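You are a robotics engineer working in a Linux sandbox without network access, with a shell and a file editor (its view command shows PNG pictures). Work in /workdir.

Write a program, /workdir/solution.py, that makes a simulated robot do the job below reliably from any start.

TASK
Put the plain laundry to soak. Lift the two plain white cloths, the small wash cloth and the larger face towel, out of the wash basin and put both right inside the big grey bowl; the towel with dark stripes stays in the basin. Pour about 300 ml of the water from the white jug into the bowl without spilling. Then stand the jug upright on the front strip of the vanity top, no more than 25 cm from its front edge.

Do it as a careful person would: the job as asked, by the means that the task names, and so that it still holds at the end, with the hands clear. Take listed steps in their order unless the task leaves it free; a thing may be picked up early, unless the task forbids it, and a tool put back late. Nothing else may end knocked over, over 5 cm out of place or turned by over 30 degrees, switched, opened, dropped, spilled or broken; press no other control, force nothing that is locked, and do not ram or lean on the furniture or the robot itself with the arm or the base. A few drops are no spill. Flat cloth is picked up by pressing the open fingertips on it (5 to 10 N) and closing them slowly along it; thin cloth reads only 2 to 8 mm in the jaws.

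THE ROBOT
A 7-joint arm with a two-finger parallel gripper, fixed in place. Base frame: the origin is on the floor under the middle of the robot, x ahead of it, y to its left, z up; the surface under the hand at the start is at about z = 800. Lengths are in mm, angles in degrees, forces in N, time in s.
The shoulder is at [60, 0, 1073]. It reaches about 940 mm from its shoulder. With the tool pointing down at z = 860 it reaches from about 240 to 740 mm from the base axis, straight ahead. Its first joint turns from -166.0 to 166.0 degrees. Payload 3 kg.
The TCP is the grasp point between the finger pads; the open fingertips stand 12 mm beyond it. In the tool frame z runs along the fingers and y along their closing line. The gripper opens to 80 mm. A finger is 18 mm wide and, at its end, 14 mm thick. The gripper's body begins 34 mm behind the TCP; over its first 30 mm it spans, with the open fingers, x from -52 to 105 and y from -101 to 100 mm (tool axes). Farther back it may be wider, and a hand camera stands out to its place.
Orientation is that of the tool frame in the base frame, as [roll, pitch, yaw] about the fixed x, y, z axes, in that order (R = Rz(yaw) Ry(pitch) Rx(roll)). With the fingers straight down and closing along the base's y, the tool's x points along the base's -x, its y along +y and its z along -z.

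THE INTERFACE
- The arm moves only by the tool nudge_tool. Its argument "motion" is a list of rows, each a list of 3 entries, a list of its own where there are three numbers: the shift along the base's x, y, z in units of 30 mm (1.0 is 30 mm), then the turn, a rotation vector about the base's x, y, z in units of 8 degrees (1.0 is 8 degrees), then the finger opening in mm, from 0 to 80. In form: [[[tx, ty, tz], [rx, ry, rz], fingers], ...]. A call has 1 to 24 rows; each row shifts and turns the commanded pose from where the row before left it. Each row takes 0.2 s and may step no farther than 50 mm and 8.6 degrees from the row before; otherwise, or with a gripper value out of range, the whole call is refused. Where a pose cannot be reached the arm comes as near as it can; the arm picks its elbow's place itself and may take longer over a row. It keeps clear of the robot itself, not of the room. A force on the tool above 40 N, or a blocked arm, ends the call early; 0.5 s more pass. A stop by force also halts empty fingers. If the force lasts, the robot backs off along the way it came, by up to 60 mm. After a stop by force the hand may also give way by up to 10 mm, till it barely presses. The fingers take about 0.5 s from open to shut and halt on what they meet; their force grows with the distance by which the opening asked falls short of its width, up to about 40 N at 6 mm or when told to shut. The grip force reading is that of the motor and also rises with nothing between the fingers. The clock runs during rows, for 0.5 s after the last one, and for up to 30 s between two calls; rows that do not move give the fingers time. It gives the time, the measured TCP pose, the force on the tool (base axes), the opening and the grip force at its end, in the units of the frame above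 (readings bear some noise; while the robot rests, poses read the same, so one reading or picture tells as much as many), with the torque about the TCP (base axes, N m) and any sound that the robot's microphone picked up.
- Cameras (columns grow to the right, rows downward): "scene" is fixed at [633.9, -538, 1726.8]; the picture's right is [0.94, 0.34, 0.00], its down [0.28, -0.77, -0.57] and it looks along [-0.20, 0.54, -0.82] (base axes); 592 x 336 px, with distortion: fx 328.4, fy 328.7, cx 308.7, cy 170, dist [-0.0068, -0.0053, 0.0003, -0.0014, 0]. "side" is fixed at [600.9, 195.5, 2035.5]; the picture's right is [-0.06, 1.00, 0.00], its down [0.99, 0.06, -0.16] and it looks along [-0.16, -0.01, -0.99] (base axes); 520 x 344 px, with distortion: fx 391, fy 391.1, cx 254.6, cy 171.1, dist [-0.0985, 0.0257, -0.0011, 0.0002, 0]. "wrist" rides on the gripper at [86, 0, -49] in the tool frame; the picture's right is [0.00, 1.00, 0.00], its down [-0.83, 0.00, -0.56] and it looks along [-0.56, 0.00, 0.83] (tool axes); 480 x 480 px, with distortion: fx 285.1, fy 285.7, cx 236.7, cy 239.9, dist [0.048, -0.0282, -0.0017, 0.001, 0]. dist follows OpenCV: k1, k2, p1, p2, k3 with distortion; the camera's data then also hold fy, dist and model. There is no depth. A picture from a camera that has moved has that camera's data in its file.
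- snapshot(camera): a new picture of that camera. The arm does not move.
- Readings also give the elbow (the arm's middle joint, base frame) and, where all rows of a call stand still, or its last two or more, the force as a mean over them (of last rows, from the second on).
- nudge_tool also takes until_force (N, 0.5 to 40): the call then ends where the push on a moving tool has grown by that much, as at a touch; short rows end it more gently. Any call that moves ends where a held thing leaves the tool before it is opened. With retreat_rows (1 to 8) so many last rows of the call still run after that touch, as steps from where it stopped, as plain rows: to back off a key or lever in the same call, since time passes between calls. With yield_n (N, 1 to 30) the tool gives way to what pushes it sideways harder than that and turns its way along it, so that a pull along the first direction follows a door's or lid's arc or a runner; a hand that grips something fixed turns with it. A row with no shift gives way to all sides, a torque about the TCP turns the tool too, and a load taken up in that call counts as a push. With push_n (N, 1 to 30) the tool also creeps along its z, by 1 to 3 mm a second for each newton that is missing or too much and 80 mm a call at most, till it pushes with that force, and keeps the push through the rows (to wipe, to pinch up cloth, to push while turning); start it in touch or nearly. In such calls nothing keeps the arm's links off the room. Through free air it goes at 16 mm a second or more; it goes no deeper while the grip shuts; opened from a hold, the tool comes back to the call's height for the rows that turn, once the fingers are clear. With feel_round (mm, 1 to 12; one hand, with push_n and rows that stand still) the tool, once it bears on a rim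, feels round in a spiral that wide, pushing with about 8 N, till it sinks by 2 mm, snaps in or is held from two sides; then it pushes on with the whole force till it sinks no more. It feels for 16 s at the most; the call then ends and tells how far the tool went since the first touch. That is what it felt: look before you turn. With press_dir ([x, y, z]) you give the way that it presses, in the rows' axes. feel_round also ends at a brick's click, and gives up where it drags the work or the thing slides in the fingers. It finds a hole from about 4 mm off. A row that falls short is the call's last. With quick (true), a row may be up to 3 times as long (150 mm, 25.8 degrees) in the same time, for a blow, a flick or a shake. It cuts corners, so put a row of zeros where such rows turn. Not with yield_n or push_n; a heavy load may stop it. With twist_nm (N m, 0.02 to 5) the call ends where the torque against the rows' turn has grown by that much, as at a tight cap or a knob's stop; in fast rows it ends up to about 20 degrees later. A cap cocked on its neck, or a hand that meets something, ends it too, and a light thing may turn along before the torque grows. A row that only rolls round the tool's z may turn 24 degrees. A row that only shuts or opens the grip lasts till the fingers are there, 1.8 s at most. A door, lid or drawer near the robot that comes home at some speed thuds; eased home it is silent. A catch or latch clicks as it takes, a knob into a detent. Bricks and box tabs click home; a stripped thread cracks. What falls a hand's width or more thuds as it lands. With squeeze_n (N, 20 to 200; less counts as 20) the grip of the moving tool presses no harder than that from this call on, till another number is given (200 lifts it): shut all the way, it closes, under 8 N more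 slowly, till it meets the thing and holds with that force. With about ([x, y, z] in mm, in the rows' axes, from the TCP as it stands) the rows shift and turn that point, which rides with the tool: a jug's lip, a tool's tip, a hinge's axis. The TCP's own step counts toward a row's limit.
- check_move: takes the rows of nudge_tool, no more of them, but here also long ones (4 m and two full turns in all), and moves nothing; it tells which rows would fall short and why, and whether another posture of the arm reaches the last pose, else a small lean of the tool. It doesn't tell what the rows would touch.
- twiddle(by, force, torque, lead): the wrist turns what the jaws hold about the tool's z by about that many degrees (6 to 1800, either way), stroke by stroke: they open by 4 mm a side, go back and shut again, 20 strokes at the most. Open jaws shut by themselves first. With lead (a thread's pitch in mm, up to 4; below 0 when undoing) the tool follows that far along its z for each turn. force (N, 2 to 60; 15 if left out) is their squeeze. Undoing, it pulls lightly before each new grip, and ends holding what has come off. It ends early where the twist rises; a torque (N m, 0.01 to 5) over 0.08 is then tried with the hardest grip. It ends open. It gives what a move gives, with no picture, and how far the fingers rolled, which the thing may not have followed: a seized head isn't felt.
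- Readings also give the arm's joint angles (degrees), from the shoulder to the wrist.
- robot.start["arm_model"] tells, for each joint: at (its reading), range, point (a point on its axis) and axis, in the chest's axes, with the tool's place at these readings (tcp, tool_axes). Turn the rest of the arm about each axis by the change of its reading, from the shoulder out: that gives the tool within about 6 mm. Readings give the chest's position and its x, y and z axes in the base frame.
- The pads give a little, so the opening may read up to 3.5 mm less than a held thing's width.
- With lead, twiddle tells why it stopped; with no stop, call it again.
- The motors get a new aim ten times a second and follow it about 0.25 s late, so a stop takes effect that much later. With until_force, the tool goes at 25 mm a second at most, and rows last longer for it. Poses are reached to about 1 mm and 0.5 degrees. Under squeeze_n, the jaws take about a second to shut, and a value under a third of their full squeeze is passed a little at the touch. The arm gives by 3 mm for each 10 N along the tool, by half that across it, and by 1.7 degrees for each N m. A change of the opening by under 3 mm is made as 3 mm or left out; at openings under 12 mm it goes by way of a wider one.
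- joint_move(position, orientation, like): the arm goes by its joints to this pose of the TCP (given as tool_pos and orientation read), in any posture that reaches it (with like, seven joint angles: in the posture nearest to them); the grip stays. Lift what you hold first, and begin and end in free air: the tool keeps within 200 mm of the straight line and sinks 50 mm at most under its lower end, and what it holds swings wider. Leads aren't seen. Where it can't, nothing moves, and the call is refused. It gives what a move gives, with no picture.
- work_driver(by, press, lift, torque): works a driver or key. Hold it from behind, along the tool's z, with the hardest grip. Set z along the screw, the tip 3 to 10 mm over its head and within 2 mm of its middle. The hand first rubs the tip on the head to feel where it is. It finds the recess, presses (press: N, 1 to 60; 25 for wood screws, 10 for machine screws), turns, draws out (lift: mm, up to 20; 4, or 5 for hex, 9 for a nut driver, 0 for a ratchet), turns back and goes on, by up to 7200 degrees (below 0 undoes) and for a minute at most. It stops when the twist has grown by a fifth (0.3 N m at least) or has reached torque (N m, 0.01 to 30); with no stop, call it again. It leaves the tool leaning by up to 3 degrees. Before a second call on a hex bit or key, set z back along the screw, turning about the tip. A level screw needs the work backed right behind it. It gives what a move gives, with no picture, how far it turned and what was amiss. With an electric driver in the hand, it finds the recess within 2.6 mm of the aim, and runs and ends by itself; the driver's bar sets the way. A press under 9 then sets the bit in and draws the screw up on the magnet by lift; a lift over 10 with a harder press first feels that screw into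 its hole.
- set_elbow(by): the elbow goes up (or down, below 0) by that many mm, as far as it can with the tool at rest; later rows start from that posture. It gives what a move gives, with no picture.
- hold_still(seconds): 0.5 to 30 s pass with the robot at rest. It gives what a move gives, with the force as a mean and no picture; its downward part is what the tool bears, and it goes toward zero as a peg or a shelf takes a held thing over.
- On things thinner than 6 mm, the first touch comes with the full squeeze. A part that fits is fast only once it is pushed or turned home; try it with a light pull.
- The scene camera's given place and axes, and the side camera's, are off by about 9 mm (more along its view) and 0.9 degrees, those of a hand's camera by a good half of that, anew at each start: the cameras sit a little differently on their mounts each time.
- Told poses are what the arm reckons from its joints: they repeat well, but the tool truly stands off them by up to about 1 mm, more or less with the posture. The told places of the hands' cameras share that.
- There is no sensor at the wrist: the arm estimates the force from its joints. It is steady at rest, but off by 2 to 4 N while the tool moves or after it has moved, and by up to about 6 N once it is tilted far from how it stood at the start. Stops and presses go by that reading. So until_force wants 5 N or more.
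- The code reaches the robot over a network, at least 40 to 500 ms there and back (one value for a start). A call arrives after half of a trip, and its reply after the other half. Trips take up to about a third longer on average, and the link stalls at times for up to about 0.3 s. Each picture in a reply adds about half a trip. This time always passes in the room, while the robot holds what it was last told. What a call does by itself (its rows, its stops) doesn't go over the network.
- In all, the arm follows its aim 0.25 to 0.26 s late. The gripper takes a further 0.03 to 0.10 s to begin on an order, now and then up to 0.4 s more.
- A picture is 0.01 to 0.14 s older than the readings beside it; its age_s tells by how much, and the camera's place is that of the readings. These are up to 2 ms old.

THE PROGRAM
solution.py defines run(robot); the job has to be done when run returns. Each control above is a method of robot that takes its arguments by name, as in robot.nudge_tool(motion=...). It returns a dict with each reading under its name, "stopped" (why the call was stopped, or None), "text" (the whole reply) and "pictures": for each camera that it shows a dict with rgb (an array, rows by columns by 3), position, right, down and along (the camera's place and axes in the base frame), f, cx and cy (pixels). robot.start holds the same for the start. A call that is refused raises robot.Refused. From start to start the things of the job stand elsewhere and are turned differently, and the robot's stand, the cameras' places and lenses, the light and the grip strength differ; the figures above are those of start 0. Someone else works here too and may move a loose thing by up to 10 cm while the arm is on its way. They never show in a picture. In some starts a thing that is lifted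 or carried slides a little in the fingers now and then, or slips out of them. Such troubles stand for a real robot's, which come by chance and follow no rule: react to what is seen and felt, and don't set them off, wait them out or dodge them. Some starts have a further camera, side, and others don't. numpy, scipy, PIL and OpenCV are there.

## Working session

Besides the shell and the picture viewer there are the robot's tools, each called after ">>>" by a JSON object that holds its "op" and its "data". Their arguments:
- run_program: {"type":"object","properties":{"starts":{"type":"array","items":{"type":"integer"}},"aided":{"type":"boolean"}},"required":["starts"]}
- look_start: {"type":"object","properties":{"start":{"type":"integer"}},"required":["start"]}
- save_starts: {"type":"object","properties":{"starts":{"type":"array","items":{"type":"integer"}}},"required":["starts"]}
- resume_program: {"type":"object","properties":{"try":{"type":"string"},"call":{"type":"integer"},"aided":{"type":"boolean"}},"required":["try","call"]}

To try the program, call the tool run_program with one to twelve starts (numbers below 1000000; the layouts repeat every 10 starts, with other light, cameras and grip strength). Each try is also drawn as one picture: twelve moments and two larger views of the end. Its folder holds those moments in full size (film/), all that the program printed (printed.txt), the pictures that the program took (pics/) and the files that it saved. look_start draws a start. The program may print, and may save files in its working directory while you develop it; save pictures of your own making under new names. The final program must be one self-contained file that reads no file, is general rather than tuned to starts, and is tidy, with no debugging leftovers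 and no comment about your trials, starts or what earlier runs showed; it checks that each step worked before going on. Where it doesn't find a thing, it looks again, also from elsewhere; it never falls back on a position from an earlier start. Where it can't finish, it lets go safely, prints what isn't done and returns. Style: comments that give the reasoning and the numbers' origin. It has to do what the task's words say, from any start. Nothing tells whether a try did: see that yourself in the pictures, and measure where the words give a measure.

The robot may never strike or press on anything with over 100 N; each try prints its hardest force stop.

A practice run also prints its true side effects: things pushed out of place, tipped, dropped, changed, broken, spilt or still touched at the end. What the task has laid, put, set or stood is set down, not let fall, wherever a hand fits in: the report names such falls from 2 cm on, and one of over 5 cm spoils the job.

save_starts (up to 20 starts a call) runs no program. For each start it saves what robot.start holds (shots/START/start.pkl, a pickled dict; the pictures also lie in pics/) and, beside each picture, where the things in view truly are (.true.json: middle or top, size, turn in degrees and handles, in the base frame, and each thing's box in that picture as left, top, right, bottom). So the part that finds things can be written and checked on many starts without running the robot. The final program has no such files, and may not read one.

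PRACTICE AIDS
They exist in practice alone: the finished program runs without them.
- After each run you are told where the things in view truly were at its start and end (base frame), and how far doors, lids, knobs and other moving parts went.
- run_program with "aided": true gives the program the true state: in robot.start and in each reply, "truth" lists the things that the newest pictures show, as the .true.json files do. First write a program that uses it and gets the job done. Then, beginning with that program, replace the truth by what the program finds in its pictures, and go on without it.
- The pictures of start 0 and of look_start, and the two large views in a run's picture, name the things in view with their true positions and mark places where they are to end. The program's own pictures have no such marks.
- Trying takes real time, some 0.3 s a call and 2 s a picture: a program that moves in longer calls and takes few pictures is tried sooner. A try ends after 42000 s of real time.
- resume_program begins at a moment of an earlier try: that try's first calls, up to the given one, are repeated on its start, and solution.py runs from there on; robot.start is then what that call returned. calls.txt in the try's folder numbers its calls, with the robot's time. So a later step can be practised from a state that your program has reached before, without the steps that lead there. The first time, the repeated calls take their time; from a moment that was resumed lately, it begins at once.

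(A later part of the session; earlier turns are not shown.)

```bash
cd /workdir && sed -n 1,520p solution.py
```

```text
"""Put the plain laundry to soak.

1. Survey: find the bowl, the vanity's front edge, the basin and the jug by matching their
   outlines in the pictures, and calibrate the hand camera on the jug's rim.
2. Laundry: build a height map of the basin from several views, find the dark stripes, and
   carry the cloth that lies well away from them into the bowl, piece by piece.
3. Water: read the level in the jug, tilt it till all but 300 ml less can stay in it, stand it
   on the front strip, and read the level again to see what was really poured.

Lengths are in mm and angles in degrees; poses are 4 x 4 matrices in the robot's base frame.
"""
from contextlib import suppress
from itertools import combinations, product

import cv2
import numpy as np
from scipy import ndimage
from scipy.optimize import least_squares
from scipy.spatial import cKDTree
from scipy.spatial.transform import Rotation

# --- Sizes of the things, measured in rectified pictures of the hand camera. ---
TOP_GUESS = 800.0                       # from the task; the true height is found by the camera

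BOWL_HALF = np.array([180.0, 160.0])    # outer edge of the rim, a rounded rectangle
BOWL_CORNER, BOWL_RIM, BOWL_HEIGHT = 97.0, 18.0, 150.0
BOWL_SLOPE = 0.16                       # the wall draws in by 23 mm down to the bottom

JUG_HEIGHT = 145.0                      # jug frame: origin under its middle, x to the spout
JUG_RIM = 58.8                          # radius of the bright line on top of the rim
JUG_INSIDE, JUG_SLOPE = 48.1, 0.0585    # inner radius at the foot, and its growth with height
JUG_WALL, JUG_FLOOR = 2.5, 3.0
SPOUT, SPOUT_SPAN = 11.0, 42.0          # how far the spout stands out, and over what half angle
HANDLE_OUT, HANDLE_TOP, HANDLE_FOOT, HANDLE_ROD = 93.4, 131.5, 40.0, 5.5

# Vanity frame: origin on the front edge before the basin's middle, x to the back, z up.
BASIN_MIDDLE = np.array([450.0, 0.0])
BASIN_HALF = np.array([170.0, 270.0])   # its rim is a superellipse of the fourth order
BASIN_DEPTH, BASIN_SHAPE = 118.0, 3.75  # depth = 118 (1 - r ** 3.75), r being 1 at the rim
KEEP_OUT = np.array([                   # generous boxes round what is fixed or kept there
    [[570, -45, -20], [800, 75, 190]],      # tap, with its lever
    [[545, -490, 250], [800, 120, 1200]],   # jacket hung over the basin
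    [[400, -1300, -20], [800, -490, 130]],  # tray with beakers
    [[540, -1300, -20], [800, -560, 400]],  # bottles behind the tray and on the cabinet
    [[280, 285, 180], [800, 500, 600]],     # hair dryer
    [[620, 190, -20], [800, 500, 300]],     # bottle in the corner
    [[-600, 385, -800], [800, 500, 1200]],  # side wall
    [[760, -1300, -20], [900, 500, 1200]],  # back wall
], float)

# --- The hand, from the robot's description. ---
DOWN = np.diag([-1.0, 1.0, -1.0])       # fingers straight down, closing along the base's y
CAMERA_PLACE = np.array([86.0, 0.0, -49.0])
CAMERA_LEAN = 34.2                      # the hand camera looks this far off the tool's z
FINGERTIP = 12.0


class GiveUp(Exception):
    """A step cannot be done safely."""


# ------------------------------------------------------------------------------------------
# Geometry
# ------------------------------------------------------------------------------------------

def turn(axis, degrees):
    return Rotation.from_euler(axis, degrees, degrees=True).as_matrix()


def pose(place, axes=np.eye(3)):
    matrix = np.eye(4)
    matrix[:3, :3], matrix[:3, 3] = axes, place
    return matrix


def offset_pose(values):
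    """The pose for a shift and a rotation vector, six numbers in all."""
    return pose(values[:3], Rotation.from_rotvec(values[3:], degrees=True).as_matrix())


def raised(matrix, by):
    return pose([0, 0, by]) @ matrix


def into_base(frame, points):
    return np.asarray(points, float) @ frame[:3, :3].T + frame[:3, 3]


def into_frame(frame, points):
    return (np.asarray(points, float) - frame[:3, 3]) @ frame[:3, :3]


def heading(vector):
    return np.degrees(np.arctan2(vector[1], vector[0]))


def wrapped(degrees):
    return (degrees + 180.0) % 360.0 - 180.0


def ring(radius, degrees, z=0.0):
    radius, angle, z = np.broadcast_arrays(radius, np.radians(degrees), z)
    return np.stack([radius * np.cos(angle), radius * np.sin(angle), z], -1)


def gap(a, b):
    """Distance and angle between two poses."""
    return (np.linalg.norm(a[:3, 3] - b[:3, 3]),
            np.degrees(Rotation.from_matrix(a[:3, :3] @ b[:3, :3].T).magnitude()))


def flat_distance(a, b):
    return np.linalg.norm(a[:2, 3] - b[:2, 3])


def grid(middle, half, step):
    """Points (x, y) of a regular grid; its first index runs along x."""
    half = np.broadcast_to(half, 2)
    axes = [m + step * np.arange(-round(h / step), round(h / step) + 1)
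            for m, h in zip(middle, half)]
    return np.stack(np.meshgrid(*axes, indexing="ij"), -1).astype(float)


def at_height(xy, z):
    xy = np.asarray(xy, float)
    return np.concatenate([xy, np.broadcast_to(z, xy.shape[:-1])[..., None]], -1)


def box_distance(offset, half):
    """Signed distance from a box that is centred on the origin."""
    out = np.abs(offset) - half
    return np.linalg.norm(np.maximum(out, 0), axis=-1) + np.minimum(out.max(-1), 0)


def outside_bowl(bowl, points):
    """How far points lie outside the outer edge of the bowl's rim, seen from above."""
    return box_distance(into_frame(bowl, points)[..., :2], BOWL_HALF - BOWL_CORNER) - BOWL_CORNER


def basin_radius(xy):
    return (((xy - BASIN_MIDDLE) / BASIN_HALF) ** 4).sum(-1) ** 0.25


def vanity_height(xy):
    return -BASIN_DEPTH * (1 - np.minimum(basin_radius(xy), 1) ** BASIN_SHAPE)


def evenly(curve, spacing=2.0):
    """A closed curve, resampled at equal steps."""
    curve = np.vstack([curve, curve[:1]])
    run_up = np.r_[0, np.cumsum(np.linalg.norm(np.diff(curve, axis=0), axis=1))]
    steps = np.arange(0, run_up[-1], spacing)
    return np.stack([np.interp(steps, run_up, column) for column in curve.T], -1)


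def bowl_outline(inset):
    spokes = ring(1.0, np.arange(0.5, 360))[:, :2]
    return evenly(np.sign(spokes) * (BOWL_HALF - BOWL_CORNER) + spokes * (BOWL_CORNER - inset))


def basin_outline():
    spokes = ring(1.0, np.arange(0.5, 360))[:, :2]
    return evenly(spokes / basin_radius(BASIN_MIDDLE + spokes)[:, None])


# ------------------------------------------------------------------------------------------
# Pictures and outlines
# ------------------------------------------------------------------------------------------

def blur(image, sigma):
    return cv2.GaussianBlur(image.astype(np.float32), (0, 0), sigma)


class View:
    """A picture with its camera. Colours are kept as logarithms, so that neither the strength
    of the light nor a colour cast changes the contrast of an edge.

    mount: how the camera truly sits against its told place (shift and turn, in its own axes).
    """

    def __init__(self, picture, mount=np.zeros(6), behind_open_jaws=False):
        u, _, vt = np.linalg.svd(np.array([picture[k] for k in ("right", "down", "along")]).T)
        self.told = pose(picture["position"], u @ vt)
        self.focal = np.array([picture["f"], picture.get("fy", picture["f"])])
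        self.centre = np.array([picture["cx"], picture["cy"]])
        self.dist = np.array(picture.get("dist", np.zeros(5)), float)
        self.log = np.log(blur(np.asarray(picture["rgb"]), 0.6) + 6.0)   # 6: damps dark grain
        self.free = np.zeros(self.log.shape[:2], np.float32)
        self.free[2:-2, 2:-2] = 1
        if behind_open_jaws:            # they hide the two lower corners
            self.free[315:, :165] = self.free[315:, -165:] = 0
        self.remount(mount)

    def remount(self, mount):
        self.pose = self.told @ offset_pose(mount)
        self.place = self.pose[:3, 3]

    def project(self, points):
        local = into_frame(self.pose, points)
        # Points far outside the picture are held at its side: the lens model folds back there.
        flat = np.clip(local[..., :2] / np.maximum(local[..., 2:], 1e-3), -1.3, 1.3)
        x, y = flat[..., 0], flat[..., 1]
        k1, k2, p1, p2, k3 = self.dist
        r2 = x * x + y * y
        gain = 1 + r2 * (k1 + r2 * (k2 + r2 * k3))
        bent = np.stack([x * gain + 2 * p1 * x * y + p2 * (r2 + 2 * x * x),
                         y * gain + 2 * p2 * x * y + p1 * (r2 + 2 * y * y)], -1)
        return bent * self.focal + self.centre

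    def at_pixels(self, pixels):
        """Colours at a 2-D array of pixels, and which of them the camera sees."""
        pixels = pixels.astype(np.float32)
        colour = cv2.remap(self.log, pixels, None, cv2.INTER_CUBIC,
                           borderMode=cv2.BORDER_REPLICATE)
        return colour, cv2.remap(self.free, pixels, None, cv2.INTER_NEAREST) > 0

    def at_points(self, points):
        return self.at_pixels(self.project(points))

    def across(self, curve, offsets):
        """Colours along short lines (offsets in pixels) that cross a curve in space."""
        pixels = self.project(curve)
        tangent = np.gradient(pixels, axis=0)
        normal = tangent[:, ::-1] * [1, -1] / (np.linalg.norm(tangent, axis=1)[:, None] + 1e-9)
        colour, seen = self.at_pixels(pixels[:, None] + normal[:, None] * offsets[:, None])
        return pixels, normal, colour, seen.all(1)


def edge_field(views, points):
    """Edge directions on a plane grid, as complex numbers of the doubled angle.

    Doubling makes light-to-dark and dark-to-light count alike. The length levels off at 1 for
    a slope over 1.5 % per cell, so a faint rim counts as much as the edge of a hard shadow.
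    """
    total, count = 0j, 0
    for view in views:
        colour, seen = view.at_points(points)
        colour = blur(colour, 0.8)
        seen = ndimage.binary_erosion(seen, iterations=2)
        channels = colour.mean(-1), 1.5 * (colour[..., 0] - colour[..., 2])
        slopes = [dx + 1j * dy for dx, dy in map(np.gradient, channels)]
        field = sum(s * s for s in slopes) / (sum(abs(s) ** 2 for s in slopes) + 0.015 ** 2)
        total, count = total + field * seen, count + seen
    return total / np.maximum(count, 1)


def match_outline(views, curves, middle, reach, step, yaws=(0.0,), allowed=None):
    """The level pose, within reach of middle and at its height, at which closed curves lie best
    along edges in the pictures. The score is 1 if they do so all round, and 0 for clutter."""
    cells = int(max(np.linalg.norm(c, axis=1).max() for c in curves) / step) + 2
    points = at_height(grid(middle[:2], (round(reach / step) + cells) * step, step), middle[2])
    field = edge_field(views, points)
    field = np.dstack([field.real, field.imag]).astype(np.float32)
    places = points[cells:-cells, cells:-cells]
    barred = 0.0 if allowed is None else ~allowed(places)
    lines = [c[:, 0] + 1j * c[:, 1] for c in curves]
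    outline = np.concatenate(lines)
    tangent = np.concatenate([np.gradient(line) for line in lines])
    best = -np.inf, None
    for yaw in yaws:
        spin = np.exp(1j * np.radians(yaw))
        spots = np.round(outline * spin / step) + cells * (1 + 1j)
        doubled = -(tangent * spin / abs(tangent)) ** 2
        template = np.zeros((2 * cells + 1, 2 * cells + 1, 2), np.float32)
        np.add.at(template, (spots.real.astype(int), spots.imag.astype(int)),
                  np.c_[doubled.real, doubled.imag] / len(outline))
        scores = blur(cv2.matchTemplate(field, template, cv2.TM_CCORR), 0.6) - barred
        spot = np.unravel_index(scores.argmax(), scores.shape)
        if scores[spot] > best[0]:
            best = scores[spot], pose(places[spot], turn("z", yaw))
    return best


def match_bowl(views, middle, reach):
    """The bowl, by the outer and the inner edge of its rim: coarsely at any turn, then finely."""
    rim = [bowl_outline(0.0), bowl_outline(BOWL_RIM)]
    _, rough = match_outline(views, rim, np.add(middle, [0, 0, BOWL_HEIGHT]), reach, 5.0,
                             np.arange(0, 180, 6))
    score, fine = match_outline(views, rim, rough[:3, 3], 12, 3.0,
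                                heading(rough[:, 0]) + np.arange(-5, 6))
    return score, raised(fine, -BOWL_HEIGHT)


def match_jug(views, middle, reach, step, allowed=None):
    """The place of the jug's foot, by the circle of its rim."""
    circle = ring(JUG_RIM, np.arange(360))[:, :2]
    score, found = match_outline(views, [circle], np.add(middle, [0, 0, JUG_HEIGHT]), reach, step,
                                 allowed=allowed)
    return score, found[:3, 3] - [0, 0, JUG_HEIGHT]


def match_front_edge(views, bowl):
    """A frame on the vanity's front edge, x pointing over the top, and the length of it seen.

    The edge is the longest straight line between robot and bowl along which dark floor turns
    into light top. It can be no nearer than 90 mm to the middle of either.
    """
    def search(yaws, middle, reach, step):
        best = 0.0, yaws[0], middle
        for yaw in yaws:
            frame = pose(bowl[:3, 3], turn("z", yaw))
            xy = grid([middle, 0], [reach, 650], step)[:, ::3]
            points = into_base(frame, at_height(xy, 0.0))
            rise = 0.0
            for view in views:
                colour, seen = view.at_points(points)
                red = colour[..., 0]
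                rise = rise + (np.tanh((red[2:] - red[:-2]) / 0.5) * seen[2:] * seen[:-2]).sum(1)
            offsets = xy[1:-1, 0, 0]
            rise *= offsets > into_frame(frame, [0, 0, 0])[0] + 90
            best = max(best, (rise.max() * 3 * step, yaw, offsets[rise.argmax()]))
        return best

    length, yaw, offset = search(heading(bowl[:, 3]) + np.arange(-80, 81, 0.7), -260, 170, 5.0)
    _, yaw, offset = search(yaw + np.arange(-1.5, 1.6, 0.1), offset, 15, 1.5)
    return length, pose(bowl[:3, 3], turn("z", yaw)) @ pose([offset, 0, 0])


def match_basin(views, edge):
    """The vanity frame. The front edge leaves only the basin's place along it open."""
    def in_line(places):
        return abs(into_frame(edge, places)[..., 0] - BASIN_MIDDLE[0]) < 25

    score, found = match_outline(views, [basin_outline()], into_base(edge, [*BASIN_MIDDLE, 0]),
                                 700, 3.0, [heading(edge[:, 0])], in_line)
    return score, edge @ pose([0, into_frame(edge, found[:3, 3])[1], 0])


# ------------------------------------------------------------------------------------------
# Measuring the jug
# ------------------------------------------------------------------------------------------

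def rim_curve(degrees):
    spout = SPOUT * np.maximum(1 - np.hypot(wrapped(degrees), 5) / SPOUT_SPAN, 0) ** 2 / 0.78
    return ring(JUG_RIM + spout, degrees, JUG_HEIGHT)


def edge_strength(view, curve):
    """How sharply the colour changes across each point of a curve: 0 not at all, 1 clearly."""
    _, _, colour, seen = view.across(curve, np.array([-1.0, 1.0]))
    return np.tanh(np.linalg.norm(colour[:, 1] - colour[:, 0], axis=1) / 0.15) * seen


def rod_sides(view, axis):
    """The two edges that a camera sees of the handle's round rod."""
    side = np.cross(np.gradient(axis, axis=0), axis - view.place)
    side *= HANDLE_ROD / np.linalg.norm(side, axis=1)[:, None]
    return axis + side, axis - side


def rim_line(view, curve, reach):
    """Finds the thin bright line of the rim within reach (pixels) of where it is expected.
    Gives the pixels, the directions across the line, and by how much it stands out."""
    offsets = np.arange(-reach - 2, reach + 2.01, 0.25)
    pixels, normal, colour, seen = view.across(curve, offsets)
    light = colour.mean(-1)
    ridge = light[:, 8:-8] - np.maximum(light[:, :-16], light[:, 16:])
    return pixels + normal * offsets[8:-8][ridge.argmax(1), None], normal, ridge.max(1) * seen


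def jug_heading(views, foot):
    """Which way the spout points, by its bulge in the rim and the handle's top bar opposite."""
    bar = ring(np.linspace(JUG_RIM + 6, HANDLE_OUT - 5, 12), 180, HANDLE_TOP)
    spout = rim_curve(np.arange(-20, 21, 2))
    yaws = np.arange(-180.0, 180.0)
    scores = np.zeros(len(yaws))
    for i, yaw in enumerate(yaws):
        jug = pose(foot, turn("z", yaw))
        for view in views:
            sides = [edge_strength(view, s).mean() for s in rod_sides(view, into_base(jug, bar))]
            line = np.maximum(rim_line(view, into_base(jug, spout), 1)[2], 0)
            scores[i] += (sum(sides) + np.tanh(line / 0.05).mean()) / (3 * len(views))
    scores = ndimage.gaussian_filter1d(scores, 1.0, mode="wrap")
    return scores.max(), yaws[scores.argmax()]


def fit_rim(views, feet, yaw, mount, free_mount):
    """Fits the jug's place to its rim line, and with free_mount the camera's mounting as well.
    feet tells where each view by itself shows the jug.

    The rim's known size gives its distance in each view; views from several sides, slants and
    distances agree on one place only if the camera's mounting is right. Gives the jug's pose,
    the mounting, and the least share of the rim that any view shows within a pixel of the fit.
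    """
    jug = pose(np.mean(feet, axis=0), turn("z", yaw))
    rim = rim_curve(np.arange(45, 316, 3)) @ jug[:3, :3].T     # the round part only
    spread = np.array([4, 4, 7, 0.5, 0.5, 0.5])                # of the mounting, from the task
    values = np.r_[jug[:3, 3], mount] if free_mount else jug[:3, 3]

    def misses(values):
        for view in views:
            view.remount(values[3:] if free_mount else mount)
        return [((view.project(rim + values[:3]) - pixels) * normal).sum(1)[strength > 0.03]
                for view, (pixels, normal, strength) in zip(views, lines)]

    def residuals(values):
        return np.concatenate(misses(values) + ([values[3:] / spread] if free_mount else []))

    for reach in (8, 4, 2):
        lines = [rim_line(view, rim + foot, reach) for view, foot in zip(views, feet)]
        if sum((line[2] > 0.03).sum() for line in lines) < 20:
            return jug, mount, 0.0
        values = least_squares(residuals, values, loss="soft_l1", f_scale=0.5).x
        share = min((abs(miss) < 1).sum() / len(rim) for miss in misses(values))
        feet = [values[:3]] * len(views)
    return pose(values[:3], jug[:3, :3]), values[3:] if free_mount else mount, share


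def near_side(view, jug):
    """The edges that the hand camera sees of a jug in the fingers: both flanks of the cone, the
    near arcs of foot and rim, and the three straight stretches of the handle."""
    eye, foot = into_frame(jug, view.place), JUG_INSIDE + JUG_WALL
    half = np.degrees(np.arccos(min((foot + JUG_SLOPE * eye[2]) / np.linalg.norm(eye[:2]), 1)))
    arc, heights = heading(eye) + np.linspace(-half, half, 18), np.linspace(8, 120, 15)
    curves = [ring(foot + JUG_SLOPE * heights, flank, heights) for flank in arc[[0, -1]]]
    curves += [ring(foot, arc), ring(JUG_RIM + 1.1, arc, JUG_HEIGHT + 1.7)]     # the rim's bead
    curves = [into_base(jug, curve) for curve in curves]
    for ends in ([[64, HANDLE_TOP], [82, HANDLE_TOP]], [[58, HANDLE_FOOT], [76, HANDLE_FOOT]],
                 [[HANDLE_OUT, 115], [HANDLE_OUT - 3, 55]]):
        out, up = np.linspace(*ends, 8).T
        curves += rod_sides(view, into_base(jug, ring(out, 180, up)))
    return curves


def nearest_edge(view, curve, reach):
    """The clearest edge within reach (pixels) of each point of a curve, near ones preferred.
    Gives the pixels, the directions across the curve, and where an edge was found."""
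    offsets = np.arange(-reach - 1, reach + 1.01, 0.5)
    pixels, normal, colour, seen = view.across(curve, offsets)
    offsets = offsets[2:-2]
    step = (np.tanh(np.linalg.norm(colour[:, 4:] - colour[:, :-4], axis=-1) / 0.3)
            * np.exp(-(offsets / reach) ** 2))
    return pixels + normal * offsets[step.argmax(1), None], normal, seen & (step.max(1) > 0.06)


def fit_hold(view, hand, hold):
    """Corrects hold, the hand's pose in the jug frame, by the jug's edges in the hand camera.
    Also gives the share of the edges that lie within 1.5 pixels of the fit."""
    jug_in_hand = np.linalg.inv(hold)
    spread = np.array([5, 1.5, 5, 2, 5, 4])     # it can slide and turn along the pads, not across

    def edges(values):
        return near_side(view, hand @ offset_pose(values) @ jug_in_hand)

    def misses(values):
        return np.concatenate([((view.project(curve) - pixels) * normal).sum(1)[found]
                               for curve, (pixels, normal, found) in zip(edges(values), seen)])

    values = np.zeros(6)
    for reach in (36, 24, 16, 10, 6, 4):
        seen = [nearest_edge(view, curve, reach) for curve in edges(values)]
        values = least_squares(lambda v: np.r_[misses(v), 2 * v / spread], values, loss="cauchy",
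                               f_scale=reach / 3).x
    share = (abs(misses(values)) < 1.5).sum() / sum(len(curve) for curve in edges(values))
    return np.linalg.inv(offset_pose(values) @ jug_in_hand), share


def water_line(view, jug):
    """Height of the water above the jug's foot, read on the far wall, or None.

    Water tints the wall green. Lamp light and shade differ along red-blue, which the weights
    0.72 and 0.28 cancel, so shadows leave no step in this measure; water leaves one of 0.04.
    """
    heights = np.arange(130.0, -6.0, -0.5)[:, None]
    far_side = heading(jug[:3, 3] - view.place) + np.arange(-45, 45, 0.5)
    wall = jug[:3, 3] + ring(JUG_INSIDE + JUG_SLOPE * heights, far_side, heights)
    colour, seen = view.at_points(wall)
    # Only what is seen through the mouth counts, not the near rim and the outside below it.
    share = (jug[2, 3] + JUG_HEIGHT - view.place[2]) / (wall[..., 2:] - view.place[2])
    at_mouth = view.place + (wall - view.place) * share - jug[:3, 3]
    seen &= np.linalg.norm(at_mouth[..., :2], axis=-1) < JUG_RIM - 5
    tint = colour @ np.array([-0.72, 1.0, -0.28])
    step = (ndimage.gaussian_filter1d(tint, 2.2, axis=0, order=1) * seen).mean(1)
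    return heights[step.argmax(), 0] if step.max() > 0.0015 else None


def jug_volume(level):
    """Millilitres under a level, the jug being a cone."""
    low, high = JUG_INSIDE + JUG_SLOPE * np.array([JUG_FLOOR, max(level, JUG_FLOOR)])
    return np.pi * (high ** 3 - low ** 3) / (3 * JUG_SLOPE) / 1000


# ------------------------------------------------------------------------------------------
# Seeing the cloth
# ------------------------------------------------------------------------------------------

CELL = 3.0              # of the height maps: about two pixels from where the hand looks
LEAST_PIECE = 3500.0    # mm2: a third of what the crumpled wash cloth covers


def relief(views, ground, highest):
    """Points on whatever lies over a grid of ground points, up to highest above it.

    White cloth in a white basin shows only by its folds and hems. Each line of sight is
    searched for the height at which these edges fall together in all views. The arm's shadow
    and the wet gloss move from view to view, so they seldom fall together.
    """
    rays = np.mean([view.place for view in views], axis=0) - ground
    rays /= rays[..., 2:]
    lifts = np.arange(-6.0, highest, 3.0)
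    scores = []
    for lift in lifts:
        edges = []
        for view in views:
            colour, seen = view.at_points(ground + lift * rays)
            dx, dy = np.gradient(blur(colour.mean(-1), 0.6))
            edges.append((dx + 1j * dy) * seen / np.sqrt(dx * dx + dy * dy + 0.022 ** 2))
        scores.append(np.min([blur((a * b.conj()).real, 1.7)
                              for a, b in combinations(edges, 2)], axis=0))
    found = lifts[np.argmax(scores, 0)]
    lift = ndimage.median_filter(found, 5)
    peak = np.max(scores, 0) - np.maximum(np.median(scores, 0), 0)      # 0.03 from grain alone
    sure = (peak > 0.06) & (abs(found - lift) < 7) & (lift > 7)
    # Chance matches come in specks and strips under 15 mm wide; cloth comes in patches.
    patches = ndimage.uniform_filter(sure.astype(float), 9) > 0.72
    return (ground + lift[..., None] * rays)[sure & ndimage.maximum_filter(patches, 7)]


def stripe_contrast(light):
    """At each cell, the least contrast within three dark bars, 30 mm long and about 17 mm
```

```bash
cd /workdir && sed -n 520,1000p solution.py
```

```text
    """At each cell, the least contrast within three dark bars, 30 mm long and about 17 mm
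    apart, at their best turn. Creases are dark too, but never so evenly spaced and straight."""
    def shifted(image, mm, angle):
        dx, dy, _ = ring(mm / CELL, angle)
        return cv2.warpAffine(image, np.float32([[1, 0, dy], [0, 1, dx]]), image.shape[::-1],
                              borderMode=cv2.BORDER_REPLICATE)

    best = np.zeros_like(light)
    for period, angle in product((15.0, 17.5, 20.0), range(0, 180, 10)):
        a, ab, b, bc, c = [shifted(light, period * k / 2, angle) for k in range(-2, 3)]
        bars = np.min([ab - a, ab - b, bc - b, bc - c], 0)
        best = np.maximum(best, np.min([shifted(bars, along, angle + 90)
                                        for along in range(-15, 16, 5)], 0))
    return best


class Heap:
    """The cloth on a stretch of the vanity, as maps over a grid xy in the vanity frame:
    cloth (where there is some), thick (its height over the bare ground) and top (its surface)."""

    def __init__(self, views, room, xy, highest):
        self.views, self.frame, self.xy = views, room.vanity, xy
        bare = into_base(room.vanity, at_height(xy, vanity_height(xy)))
        points = relief(views, bare, highest)
        thick = np.zeros(xy.shape[:2])
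        np.maximum.at(thick, self.cells(points), points[:, 2] - room.ground(points))
        # Smooth faces between the folds give no points: bridge them, up to 20 mm wide.
        thick = ndimage.median_filter(ndimage.grey_closing(thick, 7), 5)
        # Crumpled cloth is over 10 mm high and 20 mm wide, and covers 15 cm2 at least.
        solid = ndimage.binary_opening(ndimage.binary_fill_holes(thick > 10), iterations=3)
        labels, _ = ndimage.label(solid & room.open_to_view(bare))
        self.cloth = (labels > 0) & (np.bincount(labels.ravel())[labels] * CELL ** 2 > 1500)
        self.thick = blur(thick * self.cloth, 1.5)
        self.top = at_height(bare[..., :2], room.ground(bare) + self.thick)

    def cells(self, points):
        index = np.round((into_frame(self.frame, points)[..., :2] - self.xy[0, 0]) / CELL)
        return tuple(np.moveaxis(np.clip(index, 0, np.array(self.xy.shape[:2]) - 1), -1, 0)
                     .astype(int))

    def away_from(self, place):
        return np.linalg.norm(self.top[..., :2] - place[:2], axis=-1)

    def stripes(self):
        """The middle of the dark stripes, or None. Their contrast is 0.2, a crease's 0.07."""
        surface = self.top.copy()
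        surface[..., 2] = blur(surface[..., 2], 3.0)
        contrast = np.median([stripe_contrast(view.at_points(surface)[0].mean(-1))
                              for view in self.views], axis=0) * self.cloth
        if contrast.max() < 0.14:
            return None
        peak = self.top[np.unravel_index(contrast.argmax(), contrast.shape)]
        return self.top[(contrast > 0.6 * contrast.max()) & (self.away_from(peak) < 80)].mean(0)

    def best_hold(self, region):
        """Where to pinch the largest piece of cloth within a region; None if there is none.
        That is at its thickest, where the uppermost cloth lies, and near its middle, so that the
        cloth hangs short."""
        labels, _ = ndimage.label(ndimage.binary_opening(self.cloth & region, iterations=5))
        piece = (labels > 0) & (labels == np.bincount(labels[labels > 0], minlength=1).argmax())
        if piece.sum() * CELL ** 2 < LEAST_PIECE:
            return None
        middle = np.average(self.top[piece], axis=0, weights=self.thick[piece])
        worth = np.where(piece, blur(self.thick, 4.0) - 0.25 * self.away_from(middle), -np.inf)
        return self.top[np.unravel_index(worth.argmax(), worth.shape)]

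    def over_rim(self, bowl):
        """The middle of a stretch of the bowl's rim that cloth hangs over, or None. A bare rim
        shows edges that run along it, of strength 0.6 to 0.9; folds give 0.3 at the most."""
        line = bowl_outline(BOWL_RIM / 2)
        across = np.gradient(line, axis=0)[:, ::-1] * [0.5, -0.5]
        band = into_base(bowl, at_height(line + np.arange(-18, 19, 3)[:, None, None] * across,
                                         BOWL_HEIGHT))
        along = edge_field(self.views, band).real[2:-2]
        along[along == 0] = 0.8         # behind the fingers in all views
        along = ndimage.gaussian_filter1d(along.mean(0), 8, mode="wrap")
        if along.min() > 0.42:
            return None
        middle = ndimage.gaussian_filter1d(along, 20, mode="wrap").argmin()
        return self.top[self.cells(band[len(band) // 2, middle])]


# ------------------------------------------------------------------------------------------
# The room as an obstacle, and the arm
# ------------------------------------------------------------------------------------------

class Room:
    """Where things have been found to be; None for what has not been found yet."""

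    def __init__(self):
        self.top = TOP_GUESS
        self.vanity = self.bowl = self.jug = None
        xy = grid(BASIN_MIDDLE, BASIN_HALF + 10, 4.0).reshape(-1, 2)
        self.basin = cKDTree(at_height(xy, vanity_height(xy)))

    def ground(self, points):
        """Height of the bare basin, top or bowl under points. The bowl's rim is taken 15 mm
        wider to each side, as that is how far an edge spreads in a height map."""
        out = outside_bowl(self.bowl, points)
        bowl = np.clip(BOWL_HEIGHT + (out + BOWL_RIM + 15) / BOWL_SLOPE, 3, BOWL_HEIGHT)
        return self.top + np.where(out < 15, bowl,
                                   vanity_height(into_frame(self.vanity, points)[..., :2]))

    def open_to_view(self, points):
        """Whether points of the vanity lie clear of the jug, the tap and the tray."""
        xy = into_frame(self.vanity, points)[..., :2]
        clear = (xy[..., 0] > 15) & (np.linalg.norm((points - self.jug[:3, 3])[..., :2], axis=-1)
                                     > HANDLE_OUT + 25)
        for low, high in KEEP_OUT[KEEP_OUT[:, 0, 2] < 0][..., :2]:
            clear &= box_distance(xy - (low + high) / 2, (high - low) / 2) > 10
        return clear

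    def distance(self, points, with_jug=True):
        """From each point to the nearest thing; below zero inside one."""
        height = points[..., 2] - self.top
        if self.vanity is None or self.bowl is None:
            return height - BOWL_HEIGHT         # unsurveyed: keep above all that stands there
        local = into_frame(self.vanity, points)
        nearest = np.where(local[..., 0] < 0, np.hypot(local[..., 0], np.maximum(height, 0)),
                           height)
        sunk = (basin_radius(local[..., :2]) < 1) & (height < 100)
        nearest[sunk] = self.basin.query(local[sunk])[0] * np.sign(
            height[sunk] - vanity_height(local[sunk][:, :2]))
        others = [box_distance(local - (low + high) / 2, (high - low) / 2)
                  for low, high in KEEP_OUT]
        out = outside_bowl(self.bowl, points)
        inside = -out - BOWL_RIM - BOWL_SLOPE * np.maximum(BOWL_HEIGHT - height, 0)
        others.append(np.hypot(np.maximum(np.maximum(out, inside), 0),
                               np.maximum(height - BOWL_HEIGHT, 0)))
        if self.jug is None:
            others.append(height - JUG_HEIGHT)
        elif with_jug:
            x, y, _ = np.moveaxis(into_frame(self.jug, points), -1, 0)
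            beside = np.min([np.hypot(x - middle, y) - radius for middle, radius in
                             ((0, 61), (45, 27), (-80, 20))], axis=0)   # body, spout, handle
            others.append(np.hypot(np.maximum(beside, 0), np.maximum(height - JUG_HEIGHT, 0)))
        return np.min([nearest] + others, axis=0)


def split_pose(matrix):
    """Place, lean of the fingers from straight down, and spin about them.

    The last joint lets the hand spin from -119 to 209 degrees against the arm's own direction.
    Counting the spin within that span makes every interpolation go the way round that is open.
    """
    lean = Rotation.align_vectors([matrix[:3, 2]], [[0, 0, -1]])[0]
    middle = heading(matrix[:3, 3] - 200 * matrix[:3, 2]) + 45
    spin = heading((lean.inv().as_matrix() @ matrix[:3, :3] @ DOWN)[:, 0])
    return np.r_[matrix[:3, 3], lean.as_rotvec(degrees=True), middle + wrapped(spin - middle)]


def between(a, b, mm=40.0, degrees=7.0, steps=None):
    """Poses on a straight way from a (left out) to b, in steps of no more than mm and degrees."""
    a, b = split_pose(a), split_pose(b)
    if steps is None:
        steps = int(max(np.linalg.norm((b - a)[:3]) / mm,
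                        np.linalg.norm((b - a)[3:]) / degrees)) + 1
    parts = a + (b - a) * np.linspace(0, 1, steps + 1)[1:, None]
    poses = np.tile(np.eye(4), (steps, 1, 1))
    poses[:, :3, 3] = parts[:, :3]
    poses[:, :3, :3] = (Rotation.from_rotvec(parts[:, 3:6], degrees=True).as_matrix()
                        @ turn("z", parts[:, 6:]) @ DOWN)
    return poses


def through(stops, **pace):
    return np.concatenate([between(a, b, **pace) for a, b in zip(stops, stops[1:])])


def leaning(towards, degrees, spin):
    """The hand's axes with its fingertips swung out from straight down towards a bearing."""
    return turn("z", towards) @ turn("y", -degrees) @ turn("z", spin - towards) @ DOWN


def look_pose(target, distance, yaw, slant, sideways=0.0):
    """The hand's pose at which its camera looks at target, slant degrees off straight down."""
    axes = turn("z", yaw) @ turn("x", sideways) @ turn("y", CAMERA_LEAN - slant) @ DOWN
    camera = target - distance * axes @ turn("y", -CAMERA_LEAN)[:, 2]
    return pose(camera - axes @ CAMERA_PLACE, axes)


class ArmModel:
    """Foretells the arm's postures along a path. The controller takes the least joint
    motion for each small step; doing the same here matches it to about 2 degrees."""

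    # Balls that cover the links: joint that carries it, place from the shoulder with the arm
    # stretched straight up, radius.
    LINKS = np.array([
        [2, 0, 0, 230, 58], [2, 82, 45, 316, 62], [3, 82, -45, 316, 62], [3, 0, 0, 400, 62],
        [4, 0, 0, 475, 60], [4, 0, 50, 520, 50], [4, 0, 80, 565, 36], [4, 0, 88, 605, 36],
        [4, 0, 93, 645, 40], [4, 0, 70, 700, 62], [5, 0, 0, 700, 56], [5, -85, 0, 670, 58],
        [5, -85, 0, 720, 56], [6, -88, 0, 780, 50]], float)
    # The same for the gripper's body, the camera and its bracket, in the tool frame.
    HAND = np.array([[x, y, z, 12] for x in (-40, 20) for y in (-89, -45, 0, 45, 89)
                     for z in (-46, -90)]
                    + [[86, -10, -58, 25], [86, 10, -58, 25], [60, 0, -85, 25]], float)

    def __init__(self, start):
        model = start["arm_model"]
        chest = pose(start["chest position"], np.array(start["chest axes"]).T)
        self.at, self.range = np.array(model["at"]), np.array(model["range"])
        self.points = into_base(chest, model["point"])
        self.axes = np.array(model["axis"]) @ chest[:3, :3].T
        self.axes /= np.linalg.norm(self.axes, axis=1)[:, None]
        self.tool = chest @ pose(model["tcp"], np.array(model["tool_axes"]).T)
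        carriers = self.LINKS[:, 0].astype(int)
        upright = self.moves(np.zeros((1, 7)))[0][carriers]
        links = [into_frame(move, self.points[0] + ball[1:4])
                 for move, ball in zip(upright, self.LINKS)]
        self.balls = np.vstack([links, into_base(self.tool, self.HAND[:, :3])])
        self.carriers = np.r_[carriers, np.full(len(self.HAND), 6)]
        self.radii = np.r_[self.LINKS[:, 4], self.HAND[:, 3]]

    def moves(self, joints):
        """For each set of joint angles, how each link has moved from the start posture."""
        spins = self.axes * (joints - self.at)[..., None]
        moves = np.tile(np.eye(4), (len(joints), 7, 1, 1))
        moves[..., :3, :3] = Rotation.from_rotvec(
            spins.reshape(-1, 3), degrees=True).as_matrix().reshape(-1, 7, 3, 3)
        moves[..., :3, 3] = self.points - self.carried(moves, self.points)
        for joint in range(1, 7):
            moves[:, joint] = moves[:, joint - 1] @ moves[:, joint]
        return moves

    @staticmethod
    def carried(moves, points):
        return np.einsum("nkij,kj->nki", moves[..., :3, :3], points) + moves[..., :3, 3]

    def step(self, joints, goals):
        """One Newton step towards the goals, and how far off they were (m and rad)."""
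        moves = self.moves(joints)
        tool = moves[:, 6] @ self.tool
        twist = Rotation.from_matrix(goals[:, :3, :3] @ tool[:, :3, :3].swapaxes(1, 2))
        error = np.c_[(goals[:, :3, 3] - tool[:, :3, 3]) / 1000, twist.as_rotvec()]
        axes = np.einsum("nkij,kj->nki", moves[..., :3, :3], self.axes)
        levers = (tool[:, None, :3, 3] - self.carried(moves, self.points)) / 1000
        effect = np.concatenate([np.cross(axes, levers), axes], -1)
        damped = effect.swapaxes(1, 2) @ effect + 2e-4 * np.eye(6)
        change = (effect @ np.linalg.solve(damped, error[..., None]))[..., 0]
        return joints + np.clip(np.degrees(change), -20, 20), np.linalg.norm(error, axis=1)

    def gaps(self, joints, room, with_jug=True):
        """The gap between arm and room for each set of joint angles."""
        balls = self.carried(self.moves(joints)[:, self.carriers], self.balls)
        return (room.distance(balls, with_jug) - self.radii).min(-1)

    def rehearse(self, joints, paths, room, with_jug=True):
        """For paths of equal length: the degrees that the joints have to spare on each, and
        the gap between arm and room at each step."""
        paths = np.asarray(paths)
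        joints = np.tile(np.asarray(joints, float), (len(paths), 1))
        spare, gaps = np.full(len(paths), np.inf), []
        for goals in paths.swapaxes(0, 1):
            for _ in range(4):
                joints, miss = self.step(joints, goals)
            to_limit = np.minimum(joints - self.range[:, 0], self.range[:, 1] - joints).min(1)
            to_stretch = joints[:, 3] - 30      # at 27 degrees the elbow is fully stretched
            spare = np.minimum(spare, np.where(miss < 0.003, np.minimum(to_limit, to_stretch), -99))
            gaps.append(self.gaps(joints, room, with_jug))
        return spare, np.transpose(gaps)


class Arm:
    """Moves the hand through poses and keeps the latest readings."""

    def __init__(self, robot, room):
        self.robot, self.room = robot, room
        self.model = ArmModel(robot.start)
        self.reading = robot.start
        self.opening = 80.0
        self.mount, self.scene_mount = np.zeros(6), np.zeros(6)
        self.way_back = None            # stops that lead to where the held thing was taken

    @property
    def pose(self):
        return pose(self.reading["tool_pos"], turn("xyz", self.reading["orientation"]))

    @property
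    def width(self):
        return self.reading["width"]

    @property
    def holding(self):
        """Empty jaws shut to under 1 mm; thin cloth keeps them 2 mm apart, the jug's wall 4."""
        return self.opening == 0 and self.width > 1.0

    def bearing(self, place):
        """The direction in which a place lies from the shoulder."""
        return heading(place[:3] - self.model.points[0])

    def picture(self, camera="wrist"):
        picture = self.robot.snapshot(camera=camera)["pictures"][camera]
        mounts = {"wrist": self.mount, "scene": self.scene_mount, "side": np.zeros(6)}
        return View(picture, mounts[camera], camera == "wrist" and self.width > 60)

    def rehearse(self, plans, steps=8, with_jug=True):
        paths = [through([self.pose, *stops], steps=steps) for stops in plans]
        return self.model.rehearse(self.reading["joint angles"], paths, self.room, with_jug)

    def rate(self, plans, costs, with_jug=True):
        """Adds to the plans' costs for joints within 20 degrees of a limit and gaps under 25 mm;
        infinite for what the arm cannot follow. The way to the first stop is left to travel()."""
        spare, gaps = self.rehearse(plans, steps=6, with_jug=with_jug)
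        free = gaps[:, 5:].min(1)
        costs = costs + np.maximum(20 - spare, 0) + np.maximum(25 - free, 0) ** 2 / 8
        costs[(spare < 3) | (free < 4)] = np.inf
        return costs

    def choose(self, plans, costs, purpose, with_jug=True):
        """The index of the best plan."""
        costs = self.rate(plans, costs, with_jug)
        if np.isinf(costs.min()):
            raise GiveUp(f"the arm finds no free way to {purpose}")
        return costs.argmin()

    def move(self, stops, mm=40.0, degrees=7.0, **options):
        """Goes straight from stop to stop at mm and degrees a row (0.2 s); False if stopped."""
        poses = [self.pose, *through([self.pose, *stops], mm=mm, degrees=degrees)]
        rows = []
        for a, b in zip(poses, poses[1:]):
            spin = Rotation.from_matrix(b[:3, :3] @ a[:3, :3].T).as_rotvec(degrees=True)
            parts = int(np.linalg.norm(spin) / 8.4) + 1
            rows += [[((b - a)[:3, 3] / 30 / parts).tolist(), (spin / 8 / parts).tolist(),
                      self.opening]] * parts
        for first in range(0, len(rows), 24):
            self.reading = self.robot.nudge_tool(motion=rows[first:first + 24], **options)
            if self.reading["stopped"]:
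                return False
        return True

    def grip(self, opening, **options):
        self.opening = float(opening)
        self.reading = self.robot.nudge_tool(motion=[[[0, 0, 0], [0, 0, 0], self.opening]],
                                             **options)

    def at_ease(self, bearing):
        """A pose high over the top at which every joint is near the middle of its range."""
        return pose(ring(450.0, bearing, self.room.top + 330), leaning(0, 0, bearing + 45))

    def route(self, goal):
        """Stops that lead to goal through free air, straight or over a higher level, or None."""
        here = self.pose
        plans = [between(here, goal, steps=3)]
        for level in (max(here[2, 3], goal[2, 3]), self.room.top + 280, self.room.top + 400):
            plans.append([raised(p, max(level - p[2, 3], 0)) for p in (here, goal)] + [goal])
        plans.append([raised(here, max(self.room.top + 230 - here[2, 3], 0)),
                      self.at_ease(self.bearing((here + goal)[:, 3] / 2)), goal])
        spare, gaps = self.rehearse(plans, steps=12)
        for stops, degrees, free in zip(plans, spare, gaps):
            # Near something already, the way need only not lead nearer.
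            if degrees > 2 and free[-1] > 10 and free.min() > min(20, free[0] - 3, free[-1] - 3):
                return [goal] if stops is plans[0] else stops
        return None

    def travel(self, goal, **pace):
        """Goes to goal through free air; False if there is no way or it was not reached."""
        stops = self.route(goal)
        return stops is not None and self.move(stops, **pace) and gap(self.pose, goal)[0] < 10

    def look(self, target, distance, yaw, slant, sideways=0.0):
        """A picture of target from the place asked for or one near it; None if out of reach."""
        for swing, nearer in ((0, 1), (25, 1), (-25, 1), (0, 0.85), (50, 1), (-50, 1)):
            if self.travel(look_pose(target, distance * nearer, yaw + swing, slant, sideways)):
                view = self.picture()
                self.unwind()
                return view
        return None

    def unwind(self):
        """Going to and fro slowly winds joints 1 and 3 against each other, till one meets its
        limit. This takes the posture with the same hand pose and the elbow upright again."""
        joints = easy = np.array([self.reading["joint angles"]], float)
        if abs(joints[0, 2]) < 30:
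            return
        for keep in [0.7] * 40 + [1] * 3:
            easy, _ = self.model.step(easy * [1, 1, keep, 1, 1, 1, 1], self.pose[None])
        if self.model.gaps(np.linspace(joints[0], easy[0], 12), self.room).min() > 60:
            with suppress(self.robot.Refused):      # then it is tried again at the next look
                self.reading = self.robot.joint_move(
                    position=self.reading["tool_pos"], orientation=self.reading["orientation"],
                    like=easy[0].tolist())


# ------------------------------------------------------------------------------------------
# Step 1: survey
# ------------------------------------------------------------------------------------------

# Outline scores: things in plain view reach 0.7 to 0.9, clutter stays under 0.4.
FOUND = 0.5


def find_bowl(arm):
    """Looks down into the bowl, first where it was last seen. Gives that view."""
    room = arm.room

    def guesses():
        if room.bowl is not None:
            yield room.bowl[:3, 3]
        for camera in ("scene", "side"):
            if camera in arm.robot.start["pictures"]:
                score, bowl = match_bowl([arm.picture(camera)], [350, 0, room.top], 650)
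                if score > FOUND:
                    yield bowl[:3, 3]
        yield from ring(520.0, [0, -45, 45, -90, 90], room.top)     # sweep the whole reach

    for place in guesses():
        for _ in range(2):
            view = arm.look(place + [0, 0, 60], 520, arm.bearing(place), 15)
            score, bowl = match_bowl([view], place, 300) if view else (0, None)
            if score < FOUND:
                break
            if np.linalg.norm(bowl[:3, 3] - place) < 110:
                room.bowl = bowl
                return view
            place = bowl[:3, 3]             # seen at the picture's side: look straight at it
    raise GiveUp("the grey bowl was not found")


def aim_scene_camera(arm, view):
    """Corrects the fixed camera's aim so that it shows the bowl where the hand camera found it."""
    bowl = arm.room.bowl[:3, 3]
    for _ in range(3):
        score, seen = match_bowl([view], bowl, 110)
        if score < FOUND:
            return
        rays = into_frame(view.pose, np.array([seen[:3, 3], bowl]) + [0, 0, BOWL_HEIGHT])
        arm.scene_mount[3:] += np.degrees(np.cross(*rays) / np.linalg.norm(rays, axis=1).prod())
        view.remount(arm.scene_mount)


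def follow_bowl(arm):
    """Notes any move of the bowl, and tells whether there was one. It goes by the fixed camera,
    which is good to 10 mm, as a load blocks the view of the hand's."""
    room = arm.room
    score, now = match_bowl([arm.picture("scene")], room.bowl[:3, 3], 130)
    moved = score > 0.4 and flat_distance(now, room.bowl) > 15      # 0.4: the arm hides a part
    if moved:
        room.bowl = now
    return moved


def find_vanity(arm, views):
    """Looks along the top beside the bowl till front edge and basin are both seen."""
    room = arm.room
    for along in (430, 250, 650, -430):
        _, edge = match_front_edge(views, room.bowl)
        view = arm.look(into_base(edge, [330, along, 0]), 640, heading(edge[:, 0]), 25)
        if view:
            views.append(view)
            if place_vanity(room, views):
                return
    raise GiveUp("the vanity's front edge and basin were not found")


def place_vanity(room, views):
    length, edge = match_front_edge(views, room.bowl)
    score, vanity = match_basin(views[1:], edge)
    found = length > 400 and score > 0.2    # the basin's rim is faint, white on white
    if found:
        room.vanity = vanity
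    return found


def spot_jug(arm, view, near, reach):
    """The jug's foot if the view shows its rim over a free part of the top, else None.
    Till the camera is calibrated, its error and the top's add up to 25 mm in height."""
    room = arm.room

    def free(places):
        local = into_frame(room.vanity, places)[..., :2]
        return ((local[..., 0] > 0) & (basin_radius(local) > 1)
                & (outside_bowl(room.bowl, places) > 30))

    score, foot = max((match_jug([view], [*near[:2], room.top + off], reach, 2.0, free)
                       for off in ([0] if arm.mount.any() else range(-24, 25, 8))),
                      key=lambda match: match[0])
    return foot if score > FOUND else None


def search_jug(arm):
    """Looks down on the front of the top, stretch by stretch."""
```

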